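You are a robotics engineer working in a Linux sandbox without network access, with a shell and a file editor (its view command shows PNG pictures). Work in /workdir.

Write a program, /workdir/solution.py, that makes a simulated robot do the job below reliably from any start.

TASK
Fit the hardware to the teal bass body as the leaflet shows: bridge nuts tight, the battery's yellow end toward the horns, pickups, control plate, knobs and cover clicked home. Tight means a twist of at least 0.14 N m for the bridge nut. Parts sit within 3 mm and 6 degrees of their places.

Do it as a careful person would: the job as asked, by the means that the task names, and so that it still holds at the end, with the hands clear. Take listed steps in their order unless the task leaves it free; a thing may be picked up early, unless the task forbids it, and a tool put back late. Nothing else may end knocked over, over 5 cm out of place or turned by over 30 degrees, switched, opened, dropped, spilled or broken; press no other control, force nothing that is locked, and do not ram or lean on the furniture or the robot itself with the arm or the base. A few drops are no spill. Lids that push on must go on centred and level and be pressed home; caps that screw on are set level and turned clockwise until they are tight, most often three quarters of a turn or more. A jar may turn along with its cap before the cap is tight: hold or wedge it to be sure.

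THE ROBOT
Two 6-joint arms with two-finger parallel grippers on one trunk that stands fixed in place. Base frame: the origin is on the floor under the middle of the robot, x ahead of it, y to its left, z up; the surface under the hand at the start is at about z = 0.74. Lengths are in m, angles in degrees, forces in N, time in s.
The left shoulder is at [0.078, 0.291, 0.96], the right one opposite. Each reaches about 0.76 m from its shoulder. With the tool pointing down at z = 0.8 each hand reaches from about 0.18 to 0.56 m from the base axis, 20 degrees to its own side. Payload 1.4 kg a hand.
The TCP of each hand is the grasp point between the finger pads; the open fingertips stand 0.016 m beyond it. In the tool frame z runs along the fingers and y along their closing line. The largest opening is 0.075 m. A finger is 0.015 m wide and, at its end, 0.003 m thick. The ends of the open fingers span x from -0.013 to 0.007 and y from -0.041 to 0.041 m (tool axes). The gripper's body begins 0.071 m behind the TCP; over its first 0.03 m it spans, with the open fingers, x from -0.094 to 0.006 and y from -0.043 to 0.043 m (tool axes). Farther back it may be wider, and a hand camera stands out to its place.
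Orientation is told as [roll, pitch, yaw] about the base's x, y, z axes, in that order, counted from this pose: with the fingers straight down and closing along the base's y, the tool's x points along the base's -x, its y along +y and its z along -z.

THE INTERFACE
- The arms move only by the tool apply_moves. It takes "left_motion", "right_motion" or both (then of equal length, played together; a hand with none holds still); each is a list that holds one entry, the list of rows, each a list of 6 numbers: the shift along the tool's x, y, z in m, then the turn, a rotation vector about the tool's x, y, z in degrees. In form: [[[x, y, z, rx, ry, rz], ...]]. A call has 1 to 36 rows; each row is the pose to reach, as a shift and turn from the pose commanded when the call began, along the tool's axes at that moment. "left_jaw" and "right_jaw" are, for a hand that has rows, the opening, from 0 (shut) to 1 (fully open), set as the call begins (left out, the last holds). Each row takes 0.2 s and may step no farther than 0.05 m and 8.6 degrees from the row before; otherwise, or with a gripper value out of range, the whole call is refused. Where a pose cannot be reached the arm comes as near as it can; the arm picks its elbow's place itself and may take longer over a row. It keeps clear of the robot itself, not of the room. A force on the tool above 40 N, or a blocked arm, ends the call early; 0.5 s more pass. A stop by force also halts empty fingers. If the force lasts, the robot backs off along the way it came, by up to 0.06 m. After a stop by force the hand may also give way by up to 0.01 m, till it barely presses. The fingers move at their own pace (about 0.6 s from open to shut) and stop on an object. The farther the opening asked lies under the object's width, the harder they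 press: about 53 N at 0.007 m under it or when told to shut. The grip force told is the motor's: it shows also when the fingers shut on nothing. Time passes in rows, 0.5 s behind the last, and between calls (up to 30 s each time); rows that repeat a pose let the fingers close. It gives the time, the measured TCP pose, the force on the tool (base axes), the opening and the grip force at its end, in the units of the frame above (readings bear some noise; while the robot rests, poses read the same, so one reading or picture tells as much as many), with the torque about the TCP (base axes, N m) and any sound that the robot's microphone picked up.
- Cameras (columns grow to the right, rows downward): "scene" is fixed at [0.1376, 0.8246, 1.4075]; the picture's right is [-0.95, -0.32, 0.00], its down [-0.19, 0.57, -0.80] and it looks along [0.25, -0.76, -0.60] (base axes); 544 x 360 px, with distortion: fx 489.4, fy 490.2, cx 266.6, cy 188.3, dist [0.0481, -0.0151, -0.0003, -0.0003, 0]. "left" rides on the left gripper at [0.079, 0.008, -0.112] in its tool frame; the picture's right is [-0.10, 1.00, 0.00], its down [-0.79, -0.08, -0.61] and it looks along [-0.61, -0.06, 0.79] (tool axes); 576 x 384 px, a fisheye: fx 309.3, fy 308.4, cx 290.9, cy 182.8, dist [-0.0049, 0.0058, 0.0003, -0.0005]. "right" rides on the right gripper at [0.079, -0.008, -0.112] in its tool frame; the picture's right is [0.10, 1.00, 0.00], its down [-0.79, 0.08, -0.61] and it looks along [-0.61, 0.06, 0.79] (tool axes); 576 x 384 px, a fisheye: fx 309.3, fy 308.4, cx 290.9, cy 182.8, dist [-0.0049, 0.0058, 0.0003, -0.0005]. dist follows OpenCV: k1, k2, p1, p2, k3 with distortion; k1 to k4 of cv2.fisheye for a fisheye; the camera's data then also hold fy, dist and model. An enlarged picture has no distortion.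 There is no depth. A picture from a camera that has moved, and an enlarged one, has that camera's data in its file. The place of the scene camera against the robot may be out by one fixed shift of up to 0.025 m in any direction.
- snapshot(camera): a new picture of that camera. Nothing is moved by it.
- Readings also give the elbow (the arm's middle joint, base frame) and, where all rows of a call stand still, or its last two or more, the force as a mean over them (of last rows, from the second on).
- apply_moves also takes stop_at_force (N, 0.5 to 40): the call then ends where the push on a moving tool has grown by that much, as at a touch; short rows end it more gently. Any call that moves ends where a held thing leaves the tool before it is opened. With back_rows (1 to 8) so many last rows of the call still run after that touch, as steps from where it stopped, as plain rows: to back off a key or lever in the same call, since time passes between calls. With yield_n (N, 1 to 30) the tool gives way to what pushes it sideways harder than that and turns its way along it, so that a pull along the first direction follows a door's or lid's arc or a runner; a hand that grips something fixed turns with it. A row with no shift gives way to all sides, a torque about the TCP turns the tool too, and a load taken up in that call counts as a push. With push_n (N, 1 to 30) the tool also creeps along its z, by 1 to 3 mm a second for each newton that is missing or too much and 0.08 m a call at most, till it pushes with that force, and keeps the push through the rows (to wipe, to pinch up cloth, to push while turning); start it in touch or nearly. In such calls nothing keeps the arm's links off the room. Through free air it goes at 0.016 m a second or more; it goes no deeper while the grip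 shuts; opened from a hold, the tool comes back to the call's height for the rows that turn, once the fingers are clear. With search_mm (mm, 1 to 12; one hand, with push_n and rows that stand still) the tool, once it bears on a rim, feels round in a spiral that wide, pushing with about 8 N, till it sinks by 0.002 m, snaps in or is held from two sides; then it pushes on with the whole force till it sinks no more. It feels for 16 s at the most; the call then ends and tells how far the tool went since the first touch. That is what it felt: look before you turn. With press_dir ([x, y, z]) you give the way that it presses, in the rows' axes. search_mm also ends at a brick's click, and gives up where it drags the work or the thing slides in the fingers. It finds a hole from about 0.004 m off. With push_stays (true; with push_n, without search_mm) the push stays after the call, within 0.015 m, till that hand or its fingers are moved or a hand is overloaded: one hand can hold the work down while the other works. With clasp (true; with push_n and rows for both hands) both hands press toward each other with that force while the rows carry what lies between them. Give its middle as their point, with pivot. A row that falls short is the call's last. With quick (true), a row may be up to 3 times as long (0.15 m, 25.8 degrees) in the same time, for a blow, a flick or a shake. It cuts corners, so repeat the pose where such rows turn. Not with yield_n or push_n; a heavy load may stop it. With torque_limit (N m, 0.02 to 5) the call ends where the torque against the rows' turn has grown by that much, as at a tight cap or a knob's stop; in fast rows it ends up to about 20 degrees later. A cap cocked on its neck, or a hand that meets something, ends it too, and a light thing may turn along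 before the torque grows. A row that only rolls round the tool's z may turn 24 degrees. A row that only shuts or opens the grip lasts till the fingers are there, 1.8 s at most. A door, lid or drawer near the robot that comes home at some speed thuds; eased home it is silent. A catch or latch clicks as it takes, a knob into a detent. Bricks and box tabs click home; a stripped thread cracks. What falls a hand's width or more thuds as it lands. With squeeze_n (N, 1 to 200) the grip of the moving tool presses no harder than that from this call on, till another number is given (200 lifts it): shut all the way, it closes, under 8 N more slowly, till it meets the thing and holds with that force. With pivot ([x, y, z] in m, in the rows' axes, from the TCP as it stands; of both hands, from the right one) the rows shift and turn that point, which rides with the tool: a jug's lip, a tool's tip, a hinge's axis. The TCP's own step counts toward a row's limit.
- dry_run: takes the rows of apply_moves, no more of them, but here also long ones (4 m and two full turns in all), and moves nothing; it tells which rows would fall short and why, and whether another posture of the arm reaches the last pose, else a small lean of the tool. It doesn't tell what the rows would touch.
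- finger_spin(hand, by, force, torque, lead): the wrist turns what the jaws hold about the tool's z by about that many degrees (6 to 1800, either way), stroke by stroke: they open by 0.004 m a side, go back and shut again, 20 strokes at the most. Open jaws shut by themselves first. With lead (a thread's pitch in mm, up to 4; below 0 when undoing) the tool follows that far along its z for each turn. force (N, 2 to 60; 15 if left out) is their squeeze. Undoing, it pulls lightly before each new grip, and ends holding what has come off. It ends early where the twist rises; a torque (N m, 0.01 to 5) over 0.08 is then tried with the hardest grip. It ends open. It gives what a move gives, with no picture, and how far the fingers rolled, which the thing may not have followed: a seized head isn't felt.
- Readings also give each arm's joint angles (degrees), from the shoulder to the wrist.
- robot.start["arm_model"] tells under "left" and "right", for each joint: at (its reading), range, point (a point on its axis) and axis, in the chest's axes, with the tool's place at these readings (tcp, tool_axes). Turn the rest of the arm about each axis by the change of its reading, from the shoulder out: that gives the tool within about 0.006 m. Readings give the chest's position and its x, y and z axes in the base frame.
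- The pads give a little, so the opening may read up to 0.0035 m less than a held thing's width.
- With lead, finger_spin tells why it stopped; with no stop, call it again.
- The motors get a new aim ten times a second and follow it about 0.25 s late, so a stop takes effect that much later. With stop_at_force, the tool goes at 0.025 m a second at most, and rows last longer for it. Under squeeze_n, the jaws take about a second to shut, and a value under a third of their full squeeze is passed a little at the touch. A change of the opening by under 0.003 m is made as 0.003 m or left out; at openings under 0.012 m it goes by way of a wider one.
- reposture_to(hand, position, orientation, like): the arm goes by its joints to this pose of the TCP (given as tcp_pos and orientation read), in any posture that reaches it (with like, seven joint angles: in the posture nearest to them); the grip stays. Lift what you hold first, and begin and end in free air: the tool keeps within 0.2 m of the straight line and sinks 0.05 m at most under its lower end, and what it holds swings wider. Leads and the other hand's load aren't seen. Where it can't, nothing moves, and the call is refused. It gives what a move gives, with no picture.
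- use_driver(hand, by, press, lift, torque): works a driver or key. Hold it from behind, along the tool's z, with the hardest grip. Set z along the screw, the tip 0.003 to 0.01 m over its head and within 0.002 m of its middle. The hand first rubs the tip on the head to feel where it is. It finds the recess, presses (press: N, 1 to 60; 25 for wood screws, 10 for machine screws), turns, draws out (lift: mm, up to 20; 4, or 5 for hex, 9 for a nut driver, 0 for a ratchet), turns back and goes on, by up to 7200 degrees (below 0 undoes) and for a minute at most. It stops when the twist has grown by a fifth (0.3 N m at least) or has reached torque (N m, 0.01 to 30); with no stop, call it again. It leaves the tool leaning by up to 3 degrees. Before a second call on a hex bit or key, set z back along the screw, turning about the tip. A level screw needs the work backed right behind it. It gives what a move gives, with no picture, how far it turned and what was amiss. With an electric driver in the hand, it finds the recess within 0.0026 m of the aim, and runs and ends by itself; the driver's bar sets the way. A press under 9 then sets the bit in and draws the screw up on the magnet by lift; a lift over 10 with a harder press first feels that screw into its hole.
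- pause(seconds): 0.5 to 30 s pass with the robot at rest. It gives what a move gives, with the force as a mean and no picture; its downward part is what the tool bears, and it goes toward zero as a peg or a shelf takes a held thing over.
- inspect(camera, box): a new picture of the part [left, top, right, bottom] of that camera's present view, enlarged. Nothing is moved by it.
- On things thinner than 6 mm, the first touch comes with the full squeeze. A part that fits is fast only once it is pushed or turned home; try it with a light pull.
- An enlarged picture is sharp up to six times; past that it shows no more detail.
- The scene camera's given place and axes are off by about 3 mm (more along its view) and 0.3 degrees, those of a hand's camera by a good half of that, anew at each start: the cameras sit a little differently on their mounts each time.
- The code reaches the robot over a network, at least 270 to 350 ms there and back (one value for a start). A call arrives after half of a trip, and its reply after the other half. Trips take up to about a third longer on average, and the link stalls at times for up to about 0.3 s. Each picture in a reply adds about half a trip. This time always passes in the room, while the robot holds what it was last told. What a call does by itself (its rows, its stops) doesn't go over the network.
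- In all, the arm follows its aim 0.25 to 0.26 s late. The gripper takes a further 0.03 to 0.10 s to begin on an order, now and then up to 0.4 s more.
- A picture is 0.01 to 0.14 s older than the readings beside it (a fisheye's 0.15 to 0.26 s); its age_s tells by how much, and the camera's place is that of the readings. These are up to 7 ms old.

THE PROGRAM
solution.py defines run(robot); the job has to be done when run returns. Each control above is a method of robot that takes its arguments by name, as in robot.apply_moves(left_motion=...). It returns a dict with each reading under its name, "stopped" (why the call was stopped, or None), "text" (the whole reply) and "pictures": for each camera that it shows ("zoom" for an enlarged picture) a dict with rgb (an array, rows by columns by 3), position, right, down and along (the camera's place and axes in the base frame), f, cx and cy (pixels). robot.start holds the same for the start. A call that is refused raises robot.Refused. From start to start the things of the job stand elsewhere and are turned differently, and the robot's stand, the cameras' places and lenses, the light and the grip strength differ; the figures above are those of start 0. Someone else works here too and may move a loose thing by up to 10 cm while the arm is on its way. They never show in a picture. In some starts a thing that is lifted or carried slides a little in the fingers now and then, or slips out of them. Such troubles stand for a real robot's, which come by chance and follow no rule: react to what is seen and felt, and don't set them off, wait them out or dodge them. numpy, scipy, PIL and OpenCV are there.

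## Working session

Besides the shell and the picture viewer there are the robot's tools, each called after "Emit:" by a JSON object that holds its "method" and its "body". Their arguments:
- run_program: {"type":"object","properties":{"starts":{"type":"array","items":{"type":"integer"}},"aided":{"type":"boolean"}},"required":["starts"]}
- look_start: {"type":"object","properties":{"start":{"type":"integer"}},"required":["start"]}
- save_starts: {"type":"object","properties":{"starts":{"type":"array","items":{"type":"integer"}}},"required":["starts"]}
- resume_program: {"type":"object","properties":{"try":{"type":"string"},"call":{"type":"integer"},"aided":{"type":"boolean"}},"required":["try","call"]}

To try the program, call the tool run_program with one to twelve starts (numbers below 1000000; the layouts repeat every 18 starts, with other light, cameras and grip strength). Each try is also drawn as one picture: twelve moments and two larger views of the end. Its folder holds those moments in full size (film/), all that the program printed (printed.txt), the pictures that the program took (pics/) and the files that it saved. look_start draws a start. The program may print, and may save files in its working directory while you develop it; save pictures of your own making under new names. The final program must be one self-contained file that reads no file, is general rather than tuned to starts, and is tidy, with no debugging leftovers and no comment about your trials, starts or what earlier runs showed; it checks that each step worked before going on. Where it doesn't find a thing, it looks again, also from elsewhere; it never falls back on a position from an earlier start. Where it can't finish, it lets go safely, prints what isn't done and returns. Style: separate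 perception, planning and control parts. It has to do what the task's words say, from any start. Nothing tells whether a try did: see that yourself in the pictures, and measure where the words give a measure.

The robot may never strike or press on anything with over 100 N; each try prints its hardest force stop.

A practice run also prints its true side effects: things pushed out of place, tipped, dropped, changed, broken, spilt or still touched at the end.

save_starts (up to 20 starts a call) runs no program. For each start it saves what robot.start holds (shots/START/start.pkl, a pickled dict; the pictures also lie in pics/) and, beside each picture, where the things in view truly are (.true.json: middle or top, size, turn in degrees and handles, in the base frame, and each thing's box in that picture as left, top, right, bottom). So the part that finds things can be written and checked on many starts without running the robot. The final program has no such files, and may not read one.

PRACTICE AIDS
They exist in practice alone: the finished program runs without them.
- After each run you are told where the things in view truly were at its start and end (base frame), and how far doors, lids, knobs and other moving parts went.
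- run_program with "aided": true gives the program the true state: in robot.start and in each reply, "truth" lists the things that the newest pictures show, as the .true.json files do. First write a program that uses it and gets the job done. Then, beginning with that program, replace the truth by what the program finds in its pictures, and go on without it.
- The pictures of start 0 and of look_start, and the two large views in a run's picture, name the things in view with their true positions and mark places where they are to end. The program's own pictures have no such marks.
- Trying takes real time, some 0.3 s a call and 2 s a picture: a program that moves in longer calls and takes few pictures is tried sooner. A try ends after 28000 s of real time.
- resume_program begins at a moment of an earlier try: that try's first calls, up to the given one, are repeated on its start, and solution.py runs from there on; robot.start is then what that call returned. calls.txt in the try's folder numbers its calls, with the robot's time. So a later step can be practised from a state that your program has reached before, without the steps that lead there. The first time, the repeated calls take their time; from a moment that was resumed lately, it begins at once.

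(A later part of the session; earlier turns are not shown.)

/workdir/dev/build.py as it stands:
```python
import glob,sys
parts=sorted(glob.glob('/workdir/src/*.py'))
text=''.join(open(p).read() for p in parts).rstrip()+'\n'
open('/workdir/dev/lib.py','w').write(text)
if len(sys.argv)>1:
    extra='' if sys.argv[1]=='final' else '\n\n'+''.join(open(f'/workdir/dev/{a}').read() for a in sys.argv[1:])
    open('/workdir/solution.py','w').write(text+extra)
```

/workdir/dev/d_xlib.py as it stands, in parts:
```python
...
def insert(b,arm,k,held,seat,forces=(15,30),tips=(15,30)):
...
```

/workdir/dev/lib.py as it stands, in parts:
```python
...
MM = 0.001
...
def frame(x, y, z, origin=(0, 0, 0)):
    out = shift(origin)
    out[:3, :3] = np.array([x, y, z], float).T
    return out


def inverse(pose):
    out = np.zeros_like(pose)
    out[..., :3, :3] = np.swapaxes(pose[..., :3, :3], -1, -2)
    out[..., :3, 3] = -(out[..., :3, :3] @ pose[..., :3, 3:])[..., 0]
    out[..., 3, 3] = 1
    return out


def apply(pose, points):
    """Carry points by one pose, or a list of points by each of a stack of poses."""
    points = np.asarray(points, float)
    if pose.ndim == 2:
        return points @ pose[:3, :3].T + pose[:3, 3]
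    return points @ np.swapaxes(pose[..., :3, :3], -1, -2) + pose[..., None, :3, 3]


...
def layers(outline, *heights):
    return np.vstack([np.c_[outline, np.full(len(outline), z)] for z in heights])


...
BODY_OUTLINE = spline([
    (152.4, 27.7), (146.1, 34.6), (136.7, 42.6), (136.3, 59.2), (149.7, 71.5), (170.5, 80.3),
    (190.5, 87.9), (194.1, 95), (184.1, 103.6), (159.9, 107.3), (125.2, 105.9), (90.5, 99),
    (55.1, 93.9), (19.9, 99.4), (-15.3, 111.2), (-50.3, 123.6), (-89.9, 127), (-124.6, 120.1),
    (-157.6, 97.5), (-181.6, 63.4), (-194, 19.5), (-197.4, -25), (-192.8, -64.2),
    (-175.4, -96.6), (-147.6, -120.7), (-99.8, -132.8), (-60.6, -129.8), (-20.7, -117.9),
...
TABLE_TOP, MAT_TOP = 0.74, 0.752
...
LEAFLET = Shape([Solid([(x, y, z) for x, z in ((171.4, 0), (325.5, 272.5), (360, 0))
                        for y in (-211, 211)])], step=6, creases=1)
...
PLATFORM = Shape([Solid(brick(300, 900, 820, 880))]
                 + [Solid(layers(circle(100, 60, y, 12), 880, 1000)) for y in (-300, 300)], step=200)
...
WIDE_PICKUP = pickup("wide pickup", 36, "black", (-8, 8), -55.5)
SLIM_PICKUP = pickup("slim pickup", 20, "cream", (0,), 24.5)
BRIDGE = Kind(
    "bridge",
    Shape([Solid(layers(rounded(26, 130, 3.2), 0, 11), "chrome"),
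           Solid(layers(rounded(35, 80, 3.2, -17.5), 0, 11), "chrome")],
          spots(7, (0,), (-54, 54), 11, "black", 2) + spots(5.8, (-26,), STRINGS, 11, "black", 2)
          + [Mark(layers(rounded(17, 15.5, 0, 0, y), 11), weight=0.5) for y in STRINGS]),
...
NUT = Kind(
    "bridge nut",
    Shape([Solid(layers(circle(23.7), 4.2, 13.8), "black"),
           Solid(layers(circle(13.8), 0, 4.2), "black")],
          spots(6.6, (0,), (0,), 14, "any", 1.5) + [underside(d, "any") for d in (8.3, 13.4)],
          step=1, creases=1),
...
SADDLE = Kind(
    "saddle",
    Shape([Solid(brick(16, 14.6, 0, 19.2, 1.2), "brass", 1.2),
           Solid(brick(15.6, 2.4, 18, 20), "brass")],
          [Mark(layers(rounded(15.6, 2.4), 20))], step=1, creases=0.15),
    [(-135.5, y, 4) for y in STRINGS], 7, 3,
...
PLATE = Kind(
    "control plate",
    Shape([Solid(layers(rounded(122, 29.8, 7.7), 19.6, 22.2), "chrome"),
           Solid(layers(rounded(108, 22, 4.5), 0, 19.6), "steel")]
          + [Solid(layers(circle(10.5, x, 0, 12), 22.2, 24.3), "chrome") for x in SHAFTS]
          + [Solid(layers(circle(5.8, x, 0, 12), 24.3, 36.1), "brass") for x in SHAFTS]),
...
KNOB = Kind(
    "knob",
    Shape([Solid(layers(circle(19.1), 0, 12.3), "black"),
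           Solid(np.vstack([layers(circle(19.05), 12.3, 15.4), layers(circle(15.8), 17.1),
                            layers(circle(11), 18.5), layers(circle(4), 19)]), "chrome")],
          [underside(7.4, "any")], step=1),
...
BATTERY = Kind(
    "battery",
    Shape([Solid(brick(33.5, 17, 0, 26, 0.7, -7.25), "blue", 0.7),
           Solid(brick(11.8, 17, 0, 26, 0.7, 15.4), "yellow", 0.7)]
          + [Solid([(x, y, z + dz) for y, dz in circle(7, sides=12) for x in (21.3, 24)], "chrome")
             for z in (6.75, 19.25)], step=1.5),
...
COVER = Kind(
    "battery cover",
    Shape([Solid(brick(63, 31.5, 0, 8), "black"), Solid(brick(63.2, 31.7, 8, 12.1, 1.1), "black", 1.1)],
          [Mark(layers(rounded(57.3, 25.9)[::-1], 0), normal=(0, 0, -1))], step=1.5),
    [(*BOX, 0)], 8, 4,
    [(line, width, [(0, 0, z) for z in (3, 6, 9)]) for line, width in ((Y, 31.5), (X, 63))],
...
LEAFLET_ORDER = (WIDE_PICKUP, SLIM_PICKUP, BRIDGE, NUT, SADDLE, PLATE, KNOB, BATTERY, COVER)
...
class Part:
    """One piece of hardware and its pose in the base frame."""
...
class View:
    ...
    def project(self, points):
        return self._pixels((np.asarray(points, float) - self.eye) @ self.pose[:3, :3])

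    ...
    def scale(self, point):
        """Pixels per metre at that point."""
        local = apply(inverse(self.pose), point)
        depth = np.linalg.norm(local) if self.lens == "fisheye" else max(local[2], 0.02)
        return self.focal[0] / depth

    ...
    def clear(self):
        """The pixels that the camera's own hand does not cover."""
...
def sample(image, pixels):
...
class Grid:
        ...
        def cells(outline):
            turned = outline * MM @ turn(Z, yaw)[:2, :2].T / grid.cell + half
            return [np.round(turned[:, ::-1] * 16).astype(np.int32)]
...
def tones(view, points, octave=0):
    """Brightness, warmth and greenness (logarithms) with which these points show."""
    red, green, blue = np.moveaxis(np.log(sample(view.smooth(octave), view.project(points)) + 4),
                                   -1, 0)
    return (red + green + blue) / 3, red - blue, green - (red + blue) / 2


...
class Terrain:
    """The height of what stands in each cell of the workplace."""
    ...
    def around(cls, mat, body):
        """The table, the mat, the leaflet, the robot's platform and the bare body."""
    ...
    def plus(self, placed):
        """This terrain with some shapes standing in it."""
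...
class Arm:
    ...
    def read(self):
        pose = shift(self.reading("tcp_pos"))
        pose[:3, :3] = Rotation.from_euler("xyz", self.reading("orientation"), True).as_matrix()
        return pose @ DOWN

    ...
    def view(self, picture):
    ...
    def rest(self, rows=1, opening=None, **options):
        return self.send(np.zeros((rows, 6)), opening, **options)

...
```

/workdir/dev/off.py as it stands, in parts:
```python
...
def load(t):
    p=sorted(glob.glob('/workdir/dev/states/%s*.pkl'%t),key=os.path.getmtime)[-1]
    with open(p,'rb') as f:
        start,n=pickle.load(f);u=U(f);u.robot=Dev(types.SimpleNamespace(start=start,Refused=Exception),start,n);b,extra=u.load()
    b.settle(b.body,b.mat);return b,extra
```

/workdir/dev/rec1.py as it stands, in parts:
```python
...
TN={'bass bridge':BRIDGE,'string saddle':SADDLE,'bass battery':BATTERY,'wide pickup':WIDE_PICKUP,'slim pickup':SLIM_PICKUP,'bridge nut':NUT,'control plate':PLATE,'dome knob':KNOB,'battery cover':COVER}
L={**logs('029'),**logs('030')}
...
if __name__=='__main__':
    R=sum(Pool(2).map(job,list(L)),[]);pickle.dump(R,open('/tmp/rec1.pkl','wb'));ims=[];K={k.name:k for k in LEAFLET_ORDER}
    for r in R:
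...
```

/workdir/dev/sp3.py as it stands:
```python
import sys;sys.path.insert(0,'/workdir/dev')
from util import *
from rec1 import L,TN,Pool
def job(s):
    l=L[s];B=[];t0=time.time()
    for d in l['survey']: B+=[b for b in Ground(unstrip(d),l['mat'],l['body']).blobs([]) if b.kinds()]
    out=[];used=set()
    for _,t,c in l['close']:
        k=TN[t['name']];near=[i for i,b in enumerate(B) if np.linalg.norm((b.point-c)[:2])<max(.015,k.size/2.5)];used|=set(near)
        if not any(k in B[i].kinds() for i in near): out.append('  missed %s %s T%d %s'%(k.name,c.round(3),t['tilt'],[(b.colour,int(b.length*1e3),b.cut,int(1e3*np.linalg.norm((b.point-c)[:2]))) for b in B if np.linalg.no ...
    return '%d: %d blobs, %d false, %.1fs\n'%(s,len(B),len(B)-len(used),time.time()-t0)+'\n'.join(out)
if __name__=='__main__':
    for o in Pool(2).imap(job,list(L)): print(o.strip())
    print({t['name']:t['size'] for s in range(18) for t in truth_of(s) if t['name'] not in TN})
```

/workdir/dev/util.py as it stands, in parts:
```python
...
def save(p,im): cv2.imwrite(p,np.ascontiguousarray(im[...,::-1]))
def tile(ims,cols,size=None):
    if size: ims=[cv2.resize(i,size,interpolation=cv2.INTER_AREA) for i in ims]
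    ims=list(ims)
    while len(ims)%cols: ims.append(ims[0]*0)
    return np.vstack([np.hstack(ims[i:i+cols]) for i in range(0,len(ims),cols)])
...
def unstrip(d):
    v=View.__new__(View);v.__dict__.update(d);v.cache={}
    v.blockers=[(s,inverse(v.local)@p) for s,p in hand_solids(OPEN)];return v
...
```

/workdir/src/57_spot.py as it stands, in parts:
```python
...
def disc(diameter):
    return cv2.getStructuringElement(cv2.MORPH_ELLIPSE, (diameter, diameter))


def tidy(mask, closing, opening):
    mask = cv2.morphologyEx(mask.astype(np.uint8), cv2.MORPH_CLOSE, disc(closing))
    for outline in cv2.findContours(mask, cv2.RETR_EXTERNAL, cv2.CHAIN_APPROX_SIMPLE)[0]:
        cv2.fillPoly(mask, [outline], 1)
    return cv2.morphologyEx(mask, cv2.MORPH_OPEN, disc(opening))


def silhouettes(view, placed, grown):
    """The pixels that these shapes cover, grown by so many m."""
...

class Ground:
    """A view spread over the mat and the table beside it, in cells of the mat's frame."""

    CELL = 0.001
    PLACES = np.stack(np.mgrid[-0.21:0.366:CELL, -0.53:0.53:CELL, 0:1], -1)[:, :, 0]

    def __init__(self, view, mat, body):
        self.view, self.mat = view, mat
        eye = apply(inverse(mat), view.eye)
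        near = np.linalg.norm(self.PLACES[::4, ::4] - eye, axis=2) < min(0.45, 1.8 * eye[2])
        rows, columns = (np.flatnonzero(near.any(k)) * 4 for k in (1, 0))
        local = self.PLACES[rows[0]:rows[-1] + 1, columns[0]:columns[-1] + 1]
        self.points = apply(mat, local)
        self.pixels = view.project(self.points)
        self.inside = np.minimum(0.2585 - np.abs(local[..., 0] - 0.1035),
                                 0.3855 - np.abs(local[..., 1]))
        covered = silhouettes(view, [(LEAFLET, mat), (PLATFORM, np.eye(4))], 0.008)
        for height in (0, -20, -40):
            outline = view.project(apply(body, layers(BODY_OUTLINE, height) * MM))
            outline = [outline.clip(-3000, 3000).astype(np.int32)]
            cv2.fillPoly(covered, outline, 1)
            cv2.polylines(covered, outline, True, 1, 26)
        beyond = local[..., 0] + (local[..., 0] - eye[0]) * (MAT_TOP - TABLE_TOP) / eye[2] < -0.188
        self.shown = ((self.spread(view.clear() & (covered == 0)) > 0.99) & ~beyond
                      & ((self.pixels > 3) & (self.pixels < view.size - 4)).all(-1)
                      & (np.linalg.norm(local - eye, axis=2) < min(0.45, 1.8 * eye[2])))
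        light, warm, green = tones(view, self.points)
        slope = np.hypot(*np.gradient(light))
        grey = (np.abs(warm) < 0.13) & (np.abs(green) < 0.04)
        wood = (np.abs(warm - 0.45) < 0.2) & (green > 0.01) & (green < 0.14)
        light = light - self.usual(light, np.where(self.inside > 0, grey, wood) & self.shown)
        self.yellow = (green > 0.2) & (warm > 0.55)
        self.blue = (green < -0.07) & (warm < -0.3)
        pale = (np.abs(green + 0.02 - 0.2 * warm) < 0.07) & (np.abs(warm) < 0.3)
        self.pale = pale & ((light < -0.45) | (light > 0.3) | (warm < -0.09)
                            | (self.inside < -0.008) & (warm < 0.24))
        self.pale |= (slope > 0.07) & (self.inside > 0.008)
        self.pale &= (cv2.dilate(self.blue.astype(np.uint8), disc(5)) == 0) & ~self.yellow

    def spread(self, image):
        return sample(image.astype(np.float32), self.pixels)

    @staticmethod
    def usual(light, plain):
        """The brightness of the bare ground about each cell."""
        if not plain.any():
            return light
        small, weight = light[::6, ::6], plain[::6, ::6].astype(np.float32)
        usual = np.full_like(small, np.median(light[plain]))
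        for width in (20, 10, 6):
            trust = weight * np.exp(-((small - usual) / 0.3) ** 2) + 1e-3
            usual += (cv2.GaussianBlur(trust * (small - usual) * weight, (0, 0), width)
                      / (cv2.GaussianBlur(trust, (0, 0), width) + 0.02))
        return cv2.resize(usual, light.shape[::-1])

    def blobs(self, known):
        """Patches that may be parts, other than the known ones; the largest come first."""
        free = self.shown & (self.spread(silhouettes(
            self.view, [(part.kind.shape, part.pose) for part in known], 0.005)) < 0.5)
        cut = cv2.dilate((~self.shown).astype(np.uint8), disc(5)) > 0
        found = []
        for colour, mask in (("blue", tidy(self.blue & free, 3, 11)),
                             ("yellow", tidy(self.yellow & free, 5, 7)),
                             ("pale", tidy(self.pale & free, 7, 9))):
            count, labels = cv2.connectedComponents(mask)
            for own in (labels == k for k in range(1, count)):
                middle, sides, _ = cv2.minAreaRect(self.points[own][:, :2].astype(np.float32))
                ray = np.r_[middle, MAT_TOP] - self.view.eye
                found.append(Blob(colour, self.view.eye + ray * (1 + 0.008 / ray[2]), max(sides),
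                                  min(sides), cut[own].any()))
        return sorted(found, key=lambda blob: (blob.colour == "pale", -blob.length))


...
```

View /tmp/a.png

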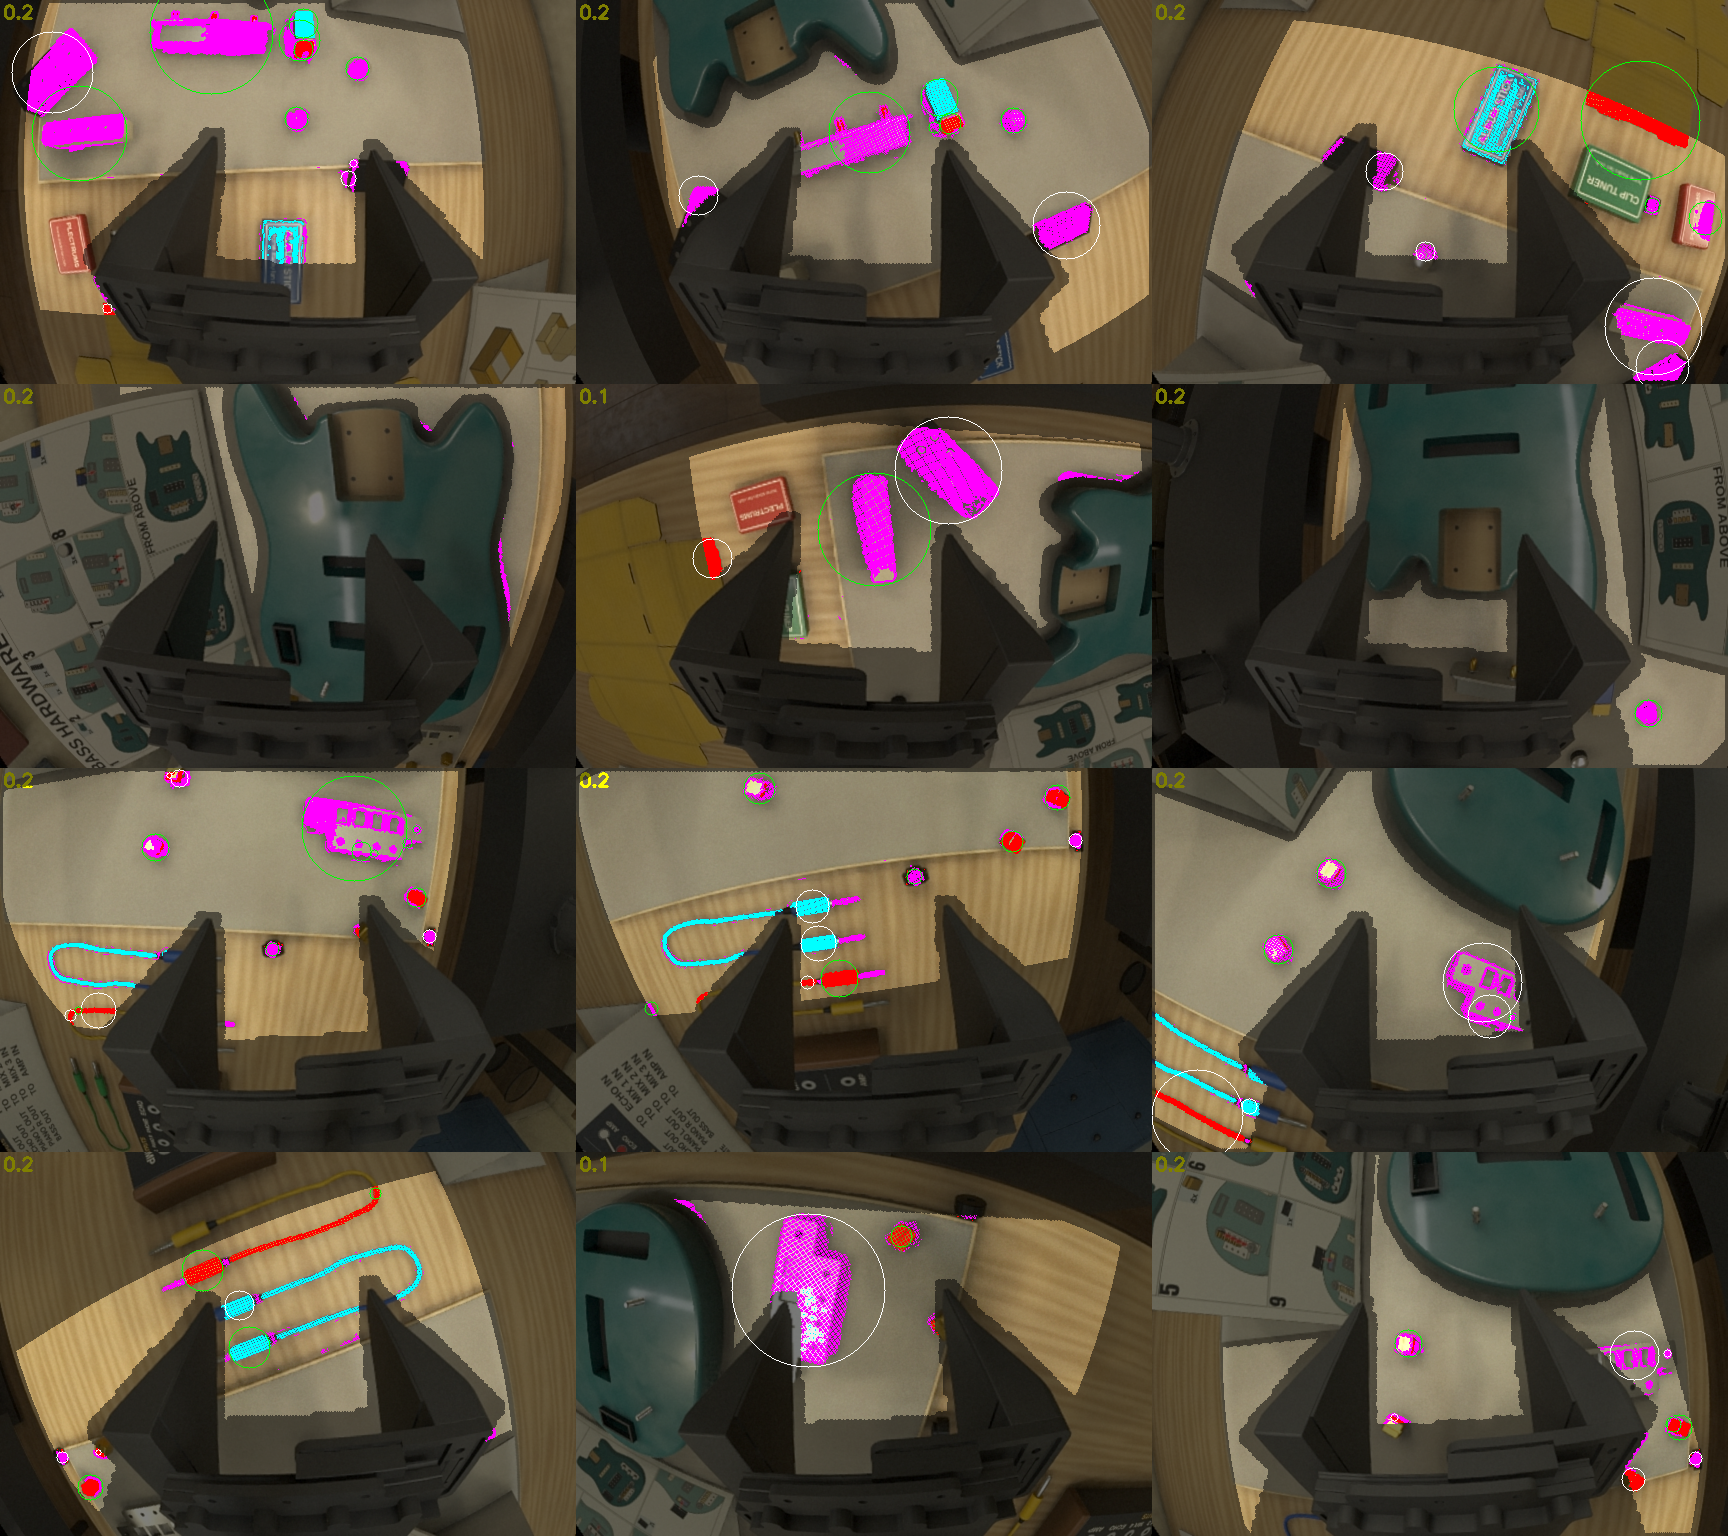

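```bash
cd /workdir && python3 - <<'E'
p='src/57_spot.py';s=open(p).read()
i=s.index('class Ground:')
s=s[:i]+'''class Ground:
    """A view spread over the mat and the table beside it, in cells of the mat's frame."""

    CELL = 0.001
    PLACES = np.stack(np.mgrid[-0.21:0.44:CELL, -0.62:0.62:CELL, 0:1], -1)[:, :, 0].astype("f")

    def __init__(self, view, mat, body):
        self.view, self.mat = view, mat
        eye = apply(inverse(mat), view.eye)
        reach = min(0.45, 1.8 * eye[2])
        near = np.linalg.norm(self.PLACES[::4, ::4] - eye, axis=2) < reach
        rows, columns = (np.flatnonzero(near.any(k)) * 4 for k in (1, 0))
        local = self.PLACES[rows[0]:rows[-1] + 1, columns[0]:columns[-1] + 1]
        self.corner, self.points = local[0, 0], apply(mat, local)
        self.pixels = view.project(self.points)
        covered = silhouettes(view, [(LEAFLET, mat), (PLATFORM, np.eye(4))], 0.008)
        for height in (0, -20, -40):
            outline = view.project(apply(body, layers(BODY_OUTLINE, height) * MM))
            outline = [outline.clip(-3000, 3000).astype(np.int32)]
            cv2.fillPoly(covered, outline, 1)
            cv2.polylines(covered, outline, True, 1, int(0.018 * view.scale(body[:3, 3])))
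        table = local[..., 0] + (local[..., 0] - eye[0]) * (MAT_TOP - TABLE_TOP) / eye[2] > -0.188
        self.shown = ((self.spread(view.clear() & (covered == 0)) > 0.99) & table
                      & ((self.pixels > 3) & (self.pixels < view.size - 4)).all(-1)
                      & (np.linalg.norm(local - eye, axis=2) < reach))
        self.sort_colours(np.minimum(0.2585 - np.abs(local[..., 0] - 0.1035),
                                     0.3855 - np.abs(local[..., 1])))

    def sort_colours(self, inside):
        """Mark the cells by what they show; inside is how far each lies within the mat."""
        octave = int(np.clip(np.log2(self.view.focal[0] / 300), 0, 2))
        light, warm, green = tones(self.view, self.points, octave)
        slope = np.hypot(*np.gradient(light))
        grey = (np.abs(warm) < 0.13) & (np.abs(green) < 0.04)
        wood = (np.abs(warm - 0.45) < 0.2) & (green > 0.01) & (green < 0.14)
        light = light - self.usual(light, np.where(inside > 0, grey, wood) & self.shown)
        rim = (np.abs(inside) < 0.014) & (warm > 0) & (warm < 0.7) & (np.abs(green - 0.05) < 0.08)
        self.bare = (np.where(inside > 0, grey, wood) | rim) & (light > -0.6) & (light < 0.4)
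        self.yellow = (green > 0.2) & (warm > 0.55)
        self.blue = (green < -0.07) & (warm < -0.3)
        hue = np.abs(green + 0.02 - 0.2 * warm)
        unlike = ((light < -0.45) | (light > 0.3) | (warm < -0.09)
                  | (inside < -0.008) & (warm < 0.24))
        self.pale = ((hue < 0.07) & (np.abs(warm) < 0.3) & unlike
                     | (hue < 0.1) & (warm < 0.8) & (light < -0.9)
                     | (slope > 0.07) & (inside > 0.008))
        self.pale &= (cv2.dilate(self.blue.astype(np.uint8), disc(5)) == 0) & ~self.yellow

    def spread(self, image):
        return sample(image.astype(np.float32), self.pixels)

    def behind(self, cells, points):
        """What these cells hold where the view sees the points."""
        eye = self.view.eye
        flat = eye + (points - eye) * (MAT_TOP - eye[2]) / (points[..., 2:] - eye[2])
        index = (apply(inverse(self.mat), flat) - self.corner)[..., 1::-1] / self.CELL
        return sample(np.pad(cells.astype(np.uint8), 1), index + 1) > 0

    @staticmethod
    def usual(light, plain):
        """The brightness of the bare ground about each cell."""
        if not plain.any():
            return light
        small, weight = light[::6, ::6], plain[::6, ::6].astype(np.float32)
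        usual = np.full_like(small, np.median(light[plain]))
        for width in (20, 10, 6):
            trust = weight * np.exp(-((small - usual) / 0.3) ** 2) + 1e-3
            usual += (cv2.GaussianBlur(trust * (small - usual) * weight, (0, 0), width)
                      / (cv2.GaussianBlur(trust, (0, 0), width) + 0.02))
        return cv2.resize(usual, light.shape[::-1])

    def without(self, known, grown):
        """The cells in view that none of the known parts covers."""
        covered = silhouettes(self.view, [(part.kind.shape, part.pose) for part in known], grown)
        return self.shown & (self.spread(covered) < 0.5)

    def blobs(self, known):
        """Patches that may be parts, other than the known ones; the largest come first."""
        free = self.without(known, 0.005)
        cut = cv2.dilate((~self.shown).astype(np.uint8), disc(5)) > 0
        found = []
        for colour, mask in (("blue", tidy(self.blue & free, 3, 11)),
                             ("yellow", tidy(self.yellow & free, 5, 7)),
                             ("small", tidy(self.pale & free, 7, 9)),
                             ("large", tidy(self.pale & free, 15, 11))):
            count, labels = cv2.connectedComponents(mask)
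            for own in (labels == k for k in range(1, count)):
                middle, sides, _ = cv2.minAreaRect(self.points[own][:, :2].astype(np.float32))
                ray = np.r_[middle, MAT_TOP] - self.view.eye
                found.append(Blob(colour, self.view.eye + ray * (1 + 0.008 / ray[2]), max(sides),
                                  cut[own].any()))
        return sorted((blob for blob in found if blob.kinds()), key=lambda blob: -blob.length)


@dataclass(eq=False)
class Blob:
    """A patch of one sort in a view; it may be cut off by what hides the rest."""
    sort: str
    point: np.ndarray
    length: float
    cut: bool

    SIZES = {"blue": [(BATTERY, 14, 65)], "yellow": [(SADDLE, 7, 40)],
             "small": [(SADDLE, 12, 45), (NUT, 12, 70), (KNOB, 12, 70)],
             "large": [(COVER, 40, 200), (WIDE_PICKUP, 60, 260), (SLIM_PICKUP, 60, 260),
                       (BRIDGE, 60, 260), (PLATE, 60, 260)]}

    def kinds(self):
        """The sorts of hardware that could make such a patch."""
        return [kind for kind, low, high in self.SIZES[self.sort]
                if low * (0.6 if self.cut else 1) < self.length / MM < high]

    def span(self, kind):
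        """How far from the patch's middle such a part's middle may lie."""
        return np.clip(abs(self.length - 0.85 * kind.size) / 2 + 0.008, 0.008, 0.06)


def carve(grounds, known, places):
    """How high unknown things stand at these places: the room that no view shows to be empty."""
    levels = np.arange(TABLE_TOP + 0.003, MAT_TOP + 0.045, 0.003)
    points = places[..., None, :] * [1, 1, 0] + levels[:, None] * Z
    taken = empty = False
    for ground in grounds:
        filled = tidy(ground.without(known, 0.003) & ~ground.bare, 1, 4, False)
        taken = taken | ground.behind(filled, points)
        empty = empty | ground.behind(ground.without(known, 0.003) & ~tidy(filled, 7, 1, False),
                                      points)
    return np.where(taken & ~empty, levels, 0).max(-1)
'''
s=s.replace('''def tidy(mask, closing, opening):
    mask = cv2.morphologyEx(mask.astype(np.uint8), cv2.MORPH_CLOSE, disc(closing))
    for outline in cv2.findContours(mask, cv2.RETR_EXTERNAL, cv2.CHAIN_APPROX_SIMPLE)[0]:
        cv2.fillPoly(mask, [outline], 1)
    return cv2.morphologyEx(mask, cv2.MORPH_OPEN, disc(opening))
''','''def tidy(mask, closing, opening):
    """A mask with its gaps and holes filled and its thin streaks taken off."""
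    mask = cv2.morphologyEx(mask.astype(np.uint8), cv2.MORPH_CLOSE, disc(closing))
    for outline in cv2.findContours(mask, cv2.RETR_EXTERNAL, cv2.CHAIN_APPROX_SIMPLE)[0]:
        if cv2.contourArea(outline) < 6000:
            cv2.fillPoly(mask, [outline], 1)
    return cv2.morphologyEx(mask, cv2.MORPH_OPEN, disc(opening))
''')
s=s.replace('''        filled = tidy(ground.without(known, 0.003) & ~ground.bare, 1, 4, False)
        taken = taken | ground.behind(filled, points)
        empty = empty | ground.behind(ground.without(known, 0.003) & ~tidy(filled, 7, 1, False),
                                      points)
''','''        free = ground.without(known, 0.003)
        filled = cv2.morphologyEx((free & ~ground.bare).astype(np.uint8), cv2.MORPH_OPEN, disc(3))
        filled = cv2.morphologyEx(filled, cv2.MORPH_CLOSE, disc(7)) > 0
        taken = taken | ground.behind(free & filled, points)
        empty = empty | ground.behind(free & ~filled, points)
''')
open(p,'w').write(s)
E
python3 dev/build.py; cd dev; sed -i 's/b\.colour/b.sort/g' sp3.py;export OMP_NUM_THREADS=1 OPENBLAS_NUM_THREADS=1; python3 sp3.py
cat > cv1.py <<'E'
import sys;sys.path.insert(0,'/workdir/dev')
from util import *
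from rec1 import L,TN
R=pickle.load(open('/tmp/rec1.pkl','rb'));K={k.name:k for k in LEAFLET_ORDER};ims=[]
for s in map(int,sys.argv[1:]):
    l=L[s];known=[Part(K[r['kind']],r['pose']) for r in R if r['s']==s];t=time.time()
    G=[Ground(unstrip(d),l['mat'],l['body']) for d in l['survey']]
    g=Terrain.GRID;P=g.points(0)[210:530,130:770];H=carve(G,known,P);T=Terrain.around(l['mat'],l['body']).plus([(p.kind.shape,p.pose) for p in known]).heights[210:530,130:770]
    im=np.repeat(np.clip((T-.73)*3000,0,255).astype(np.uint8)[...,None],3,2);m=H>T
    im[m]=cv2.applyColorMap(np.clip((H-.74)*4500,0,255).astype(np.uint8),cv2.COLORMAP_JET)[...,::-1][m];ims.append(im[::-1,::-1]);print(time.time()-t)
save('/tmp/a.png',tile(ims,2))
E
ls /tmp/rec1.pkl && python3 cv1.py 2 7 18 21 23 34
```

```text
2: 93 blobs, 36 false, 2.6s
7: 88 blobs, 36 false, 2.1s
  missed saddle [0.17 0.16 0.75] T90 [('yellow', 20, np.True_, 15)]
18: 95 blobs, 35 false, 1.8s
  missed slim pickup [ 0.34 -0.35  0.76] T88 [('large', 223, np.False_, 60), ('large', 36, np.True_, 50), ('small', 36, np.True_, 50), ('large', 222, np.True_, 51)]
  missed knob [ 0.26 -0.26  0.75] T180 []
21: 93 blobs, 31 false, 2.4s
23: 100 blobs, 25 false, 1.9s
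26: 83 blobs, 26 false, 2.2s
27: 97 blobs, 39 false, 1.9s
29: 68 blobs, 17 false, 2.0s
31: 110 blobs, 44 false, 1.8s
34: 84 blobs, 19 false, 1.8s
{'bass body': [0.402, 0.27, 0.061]}
/tmp/rec1.pkl
10.798175811767578
9.558096647262573
8.168966054916382
9.583899736404419
7.001756429672241
9.299499750137329
```

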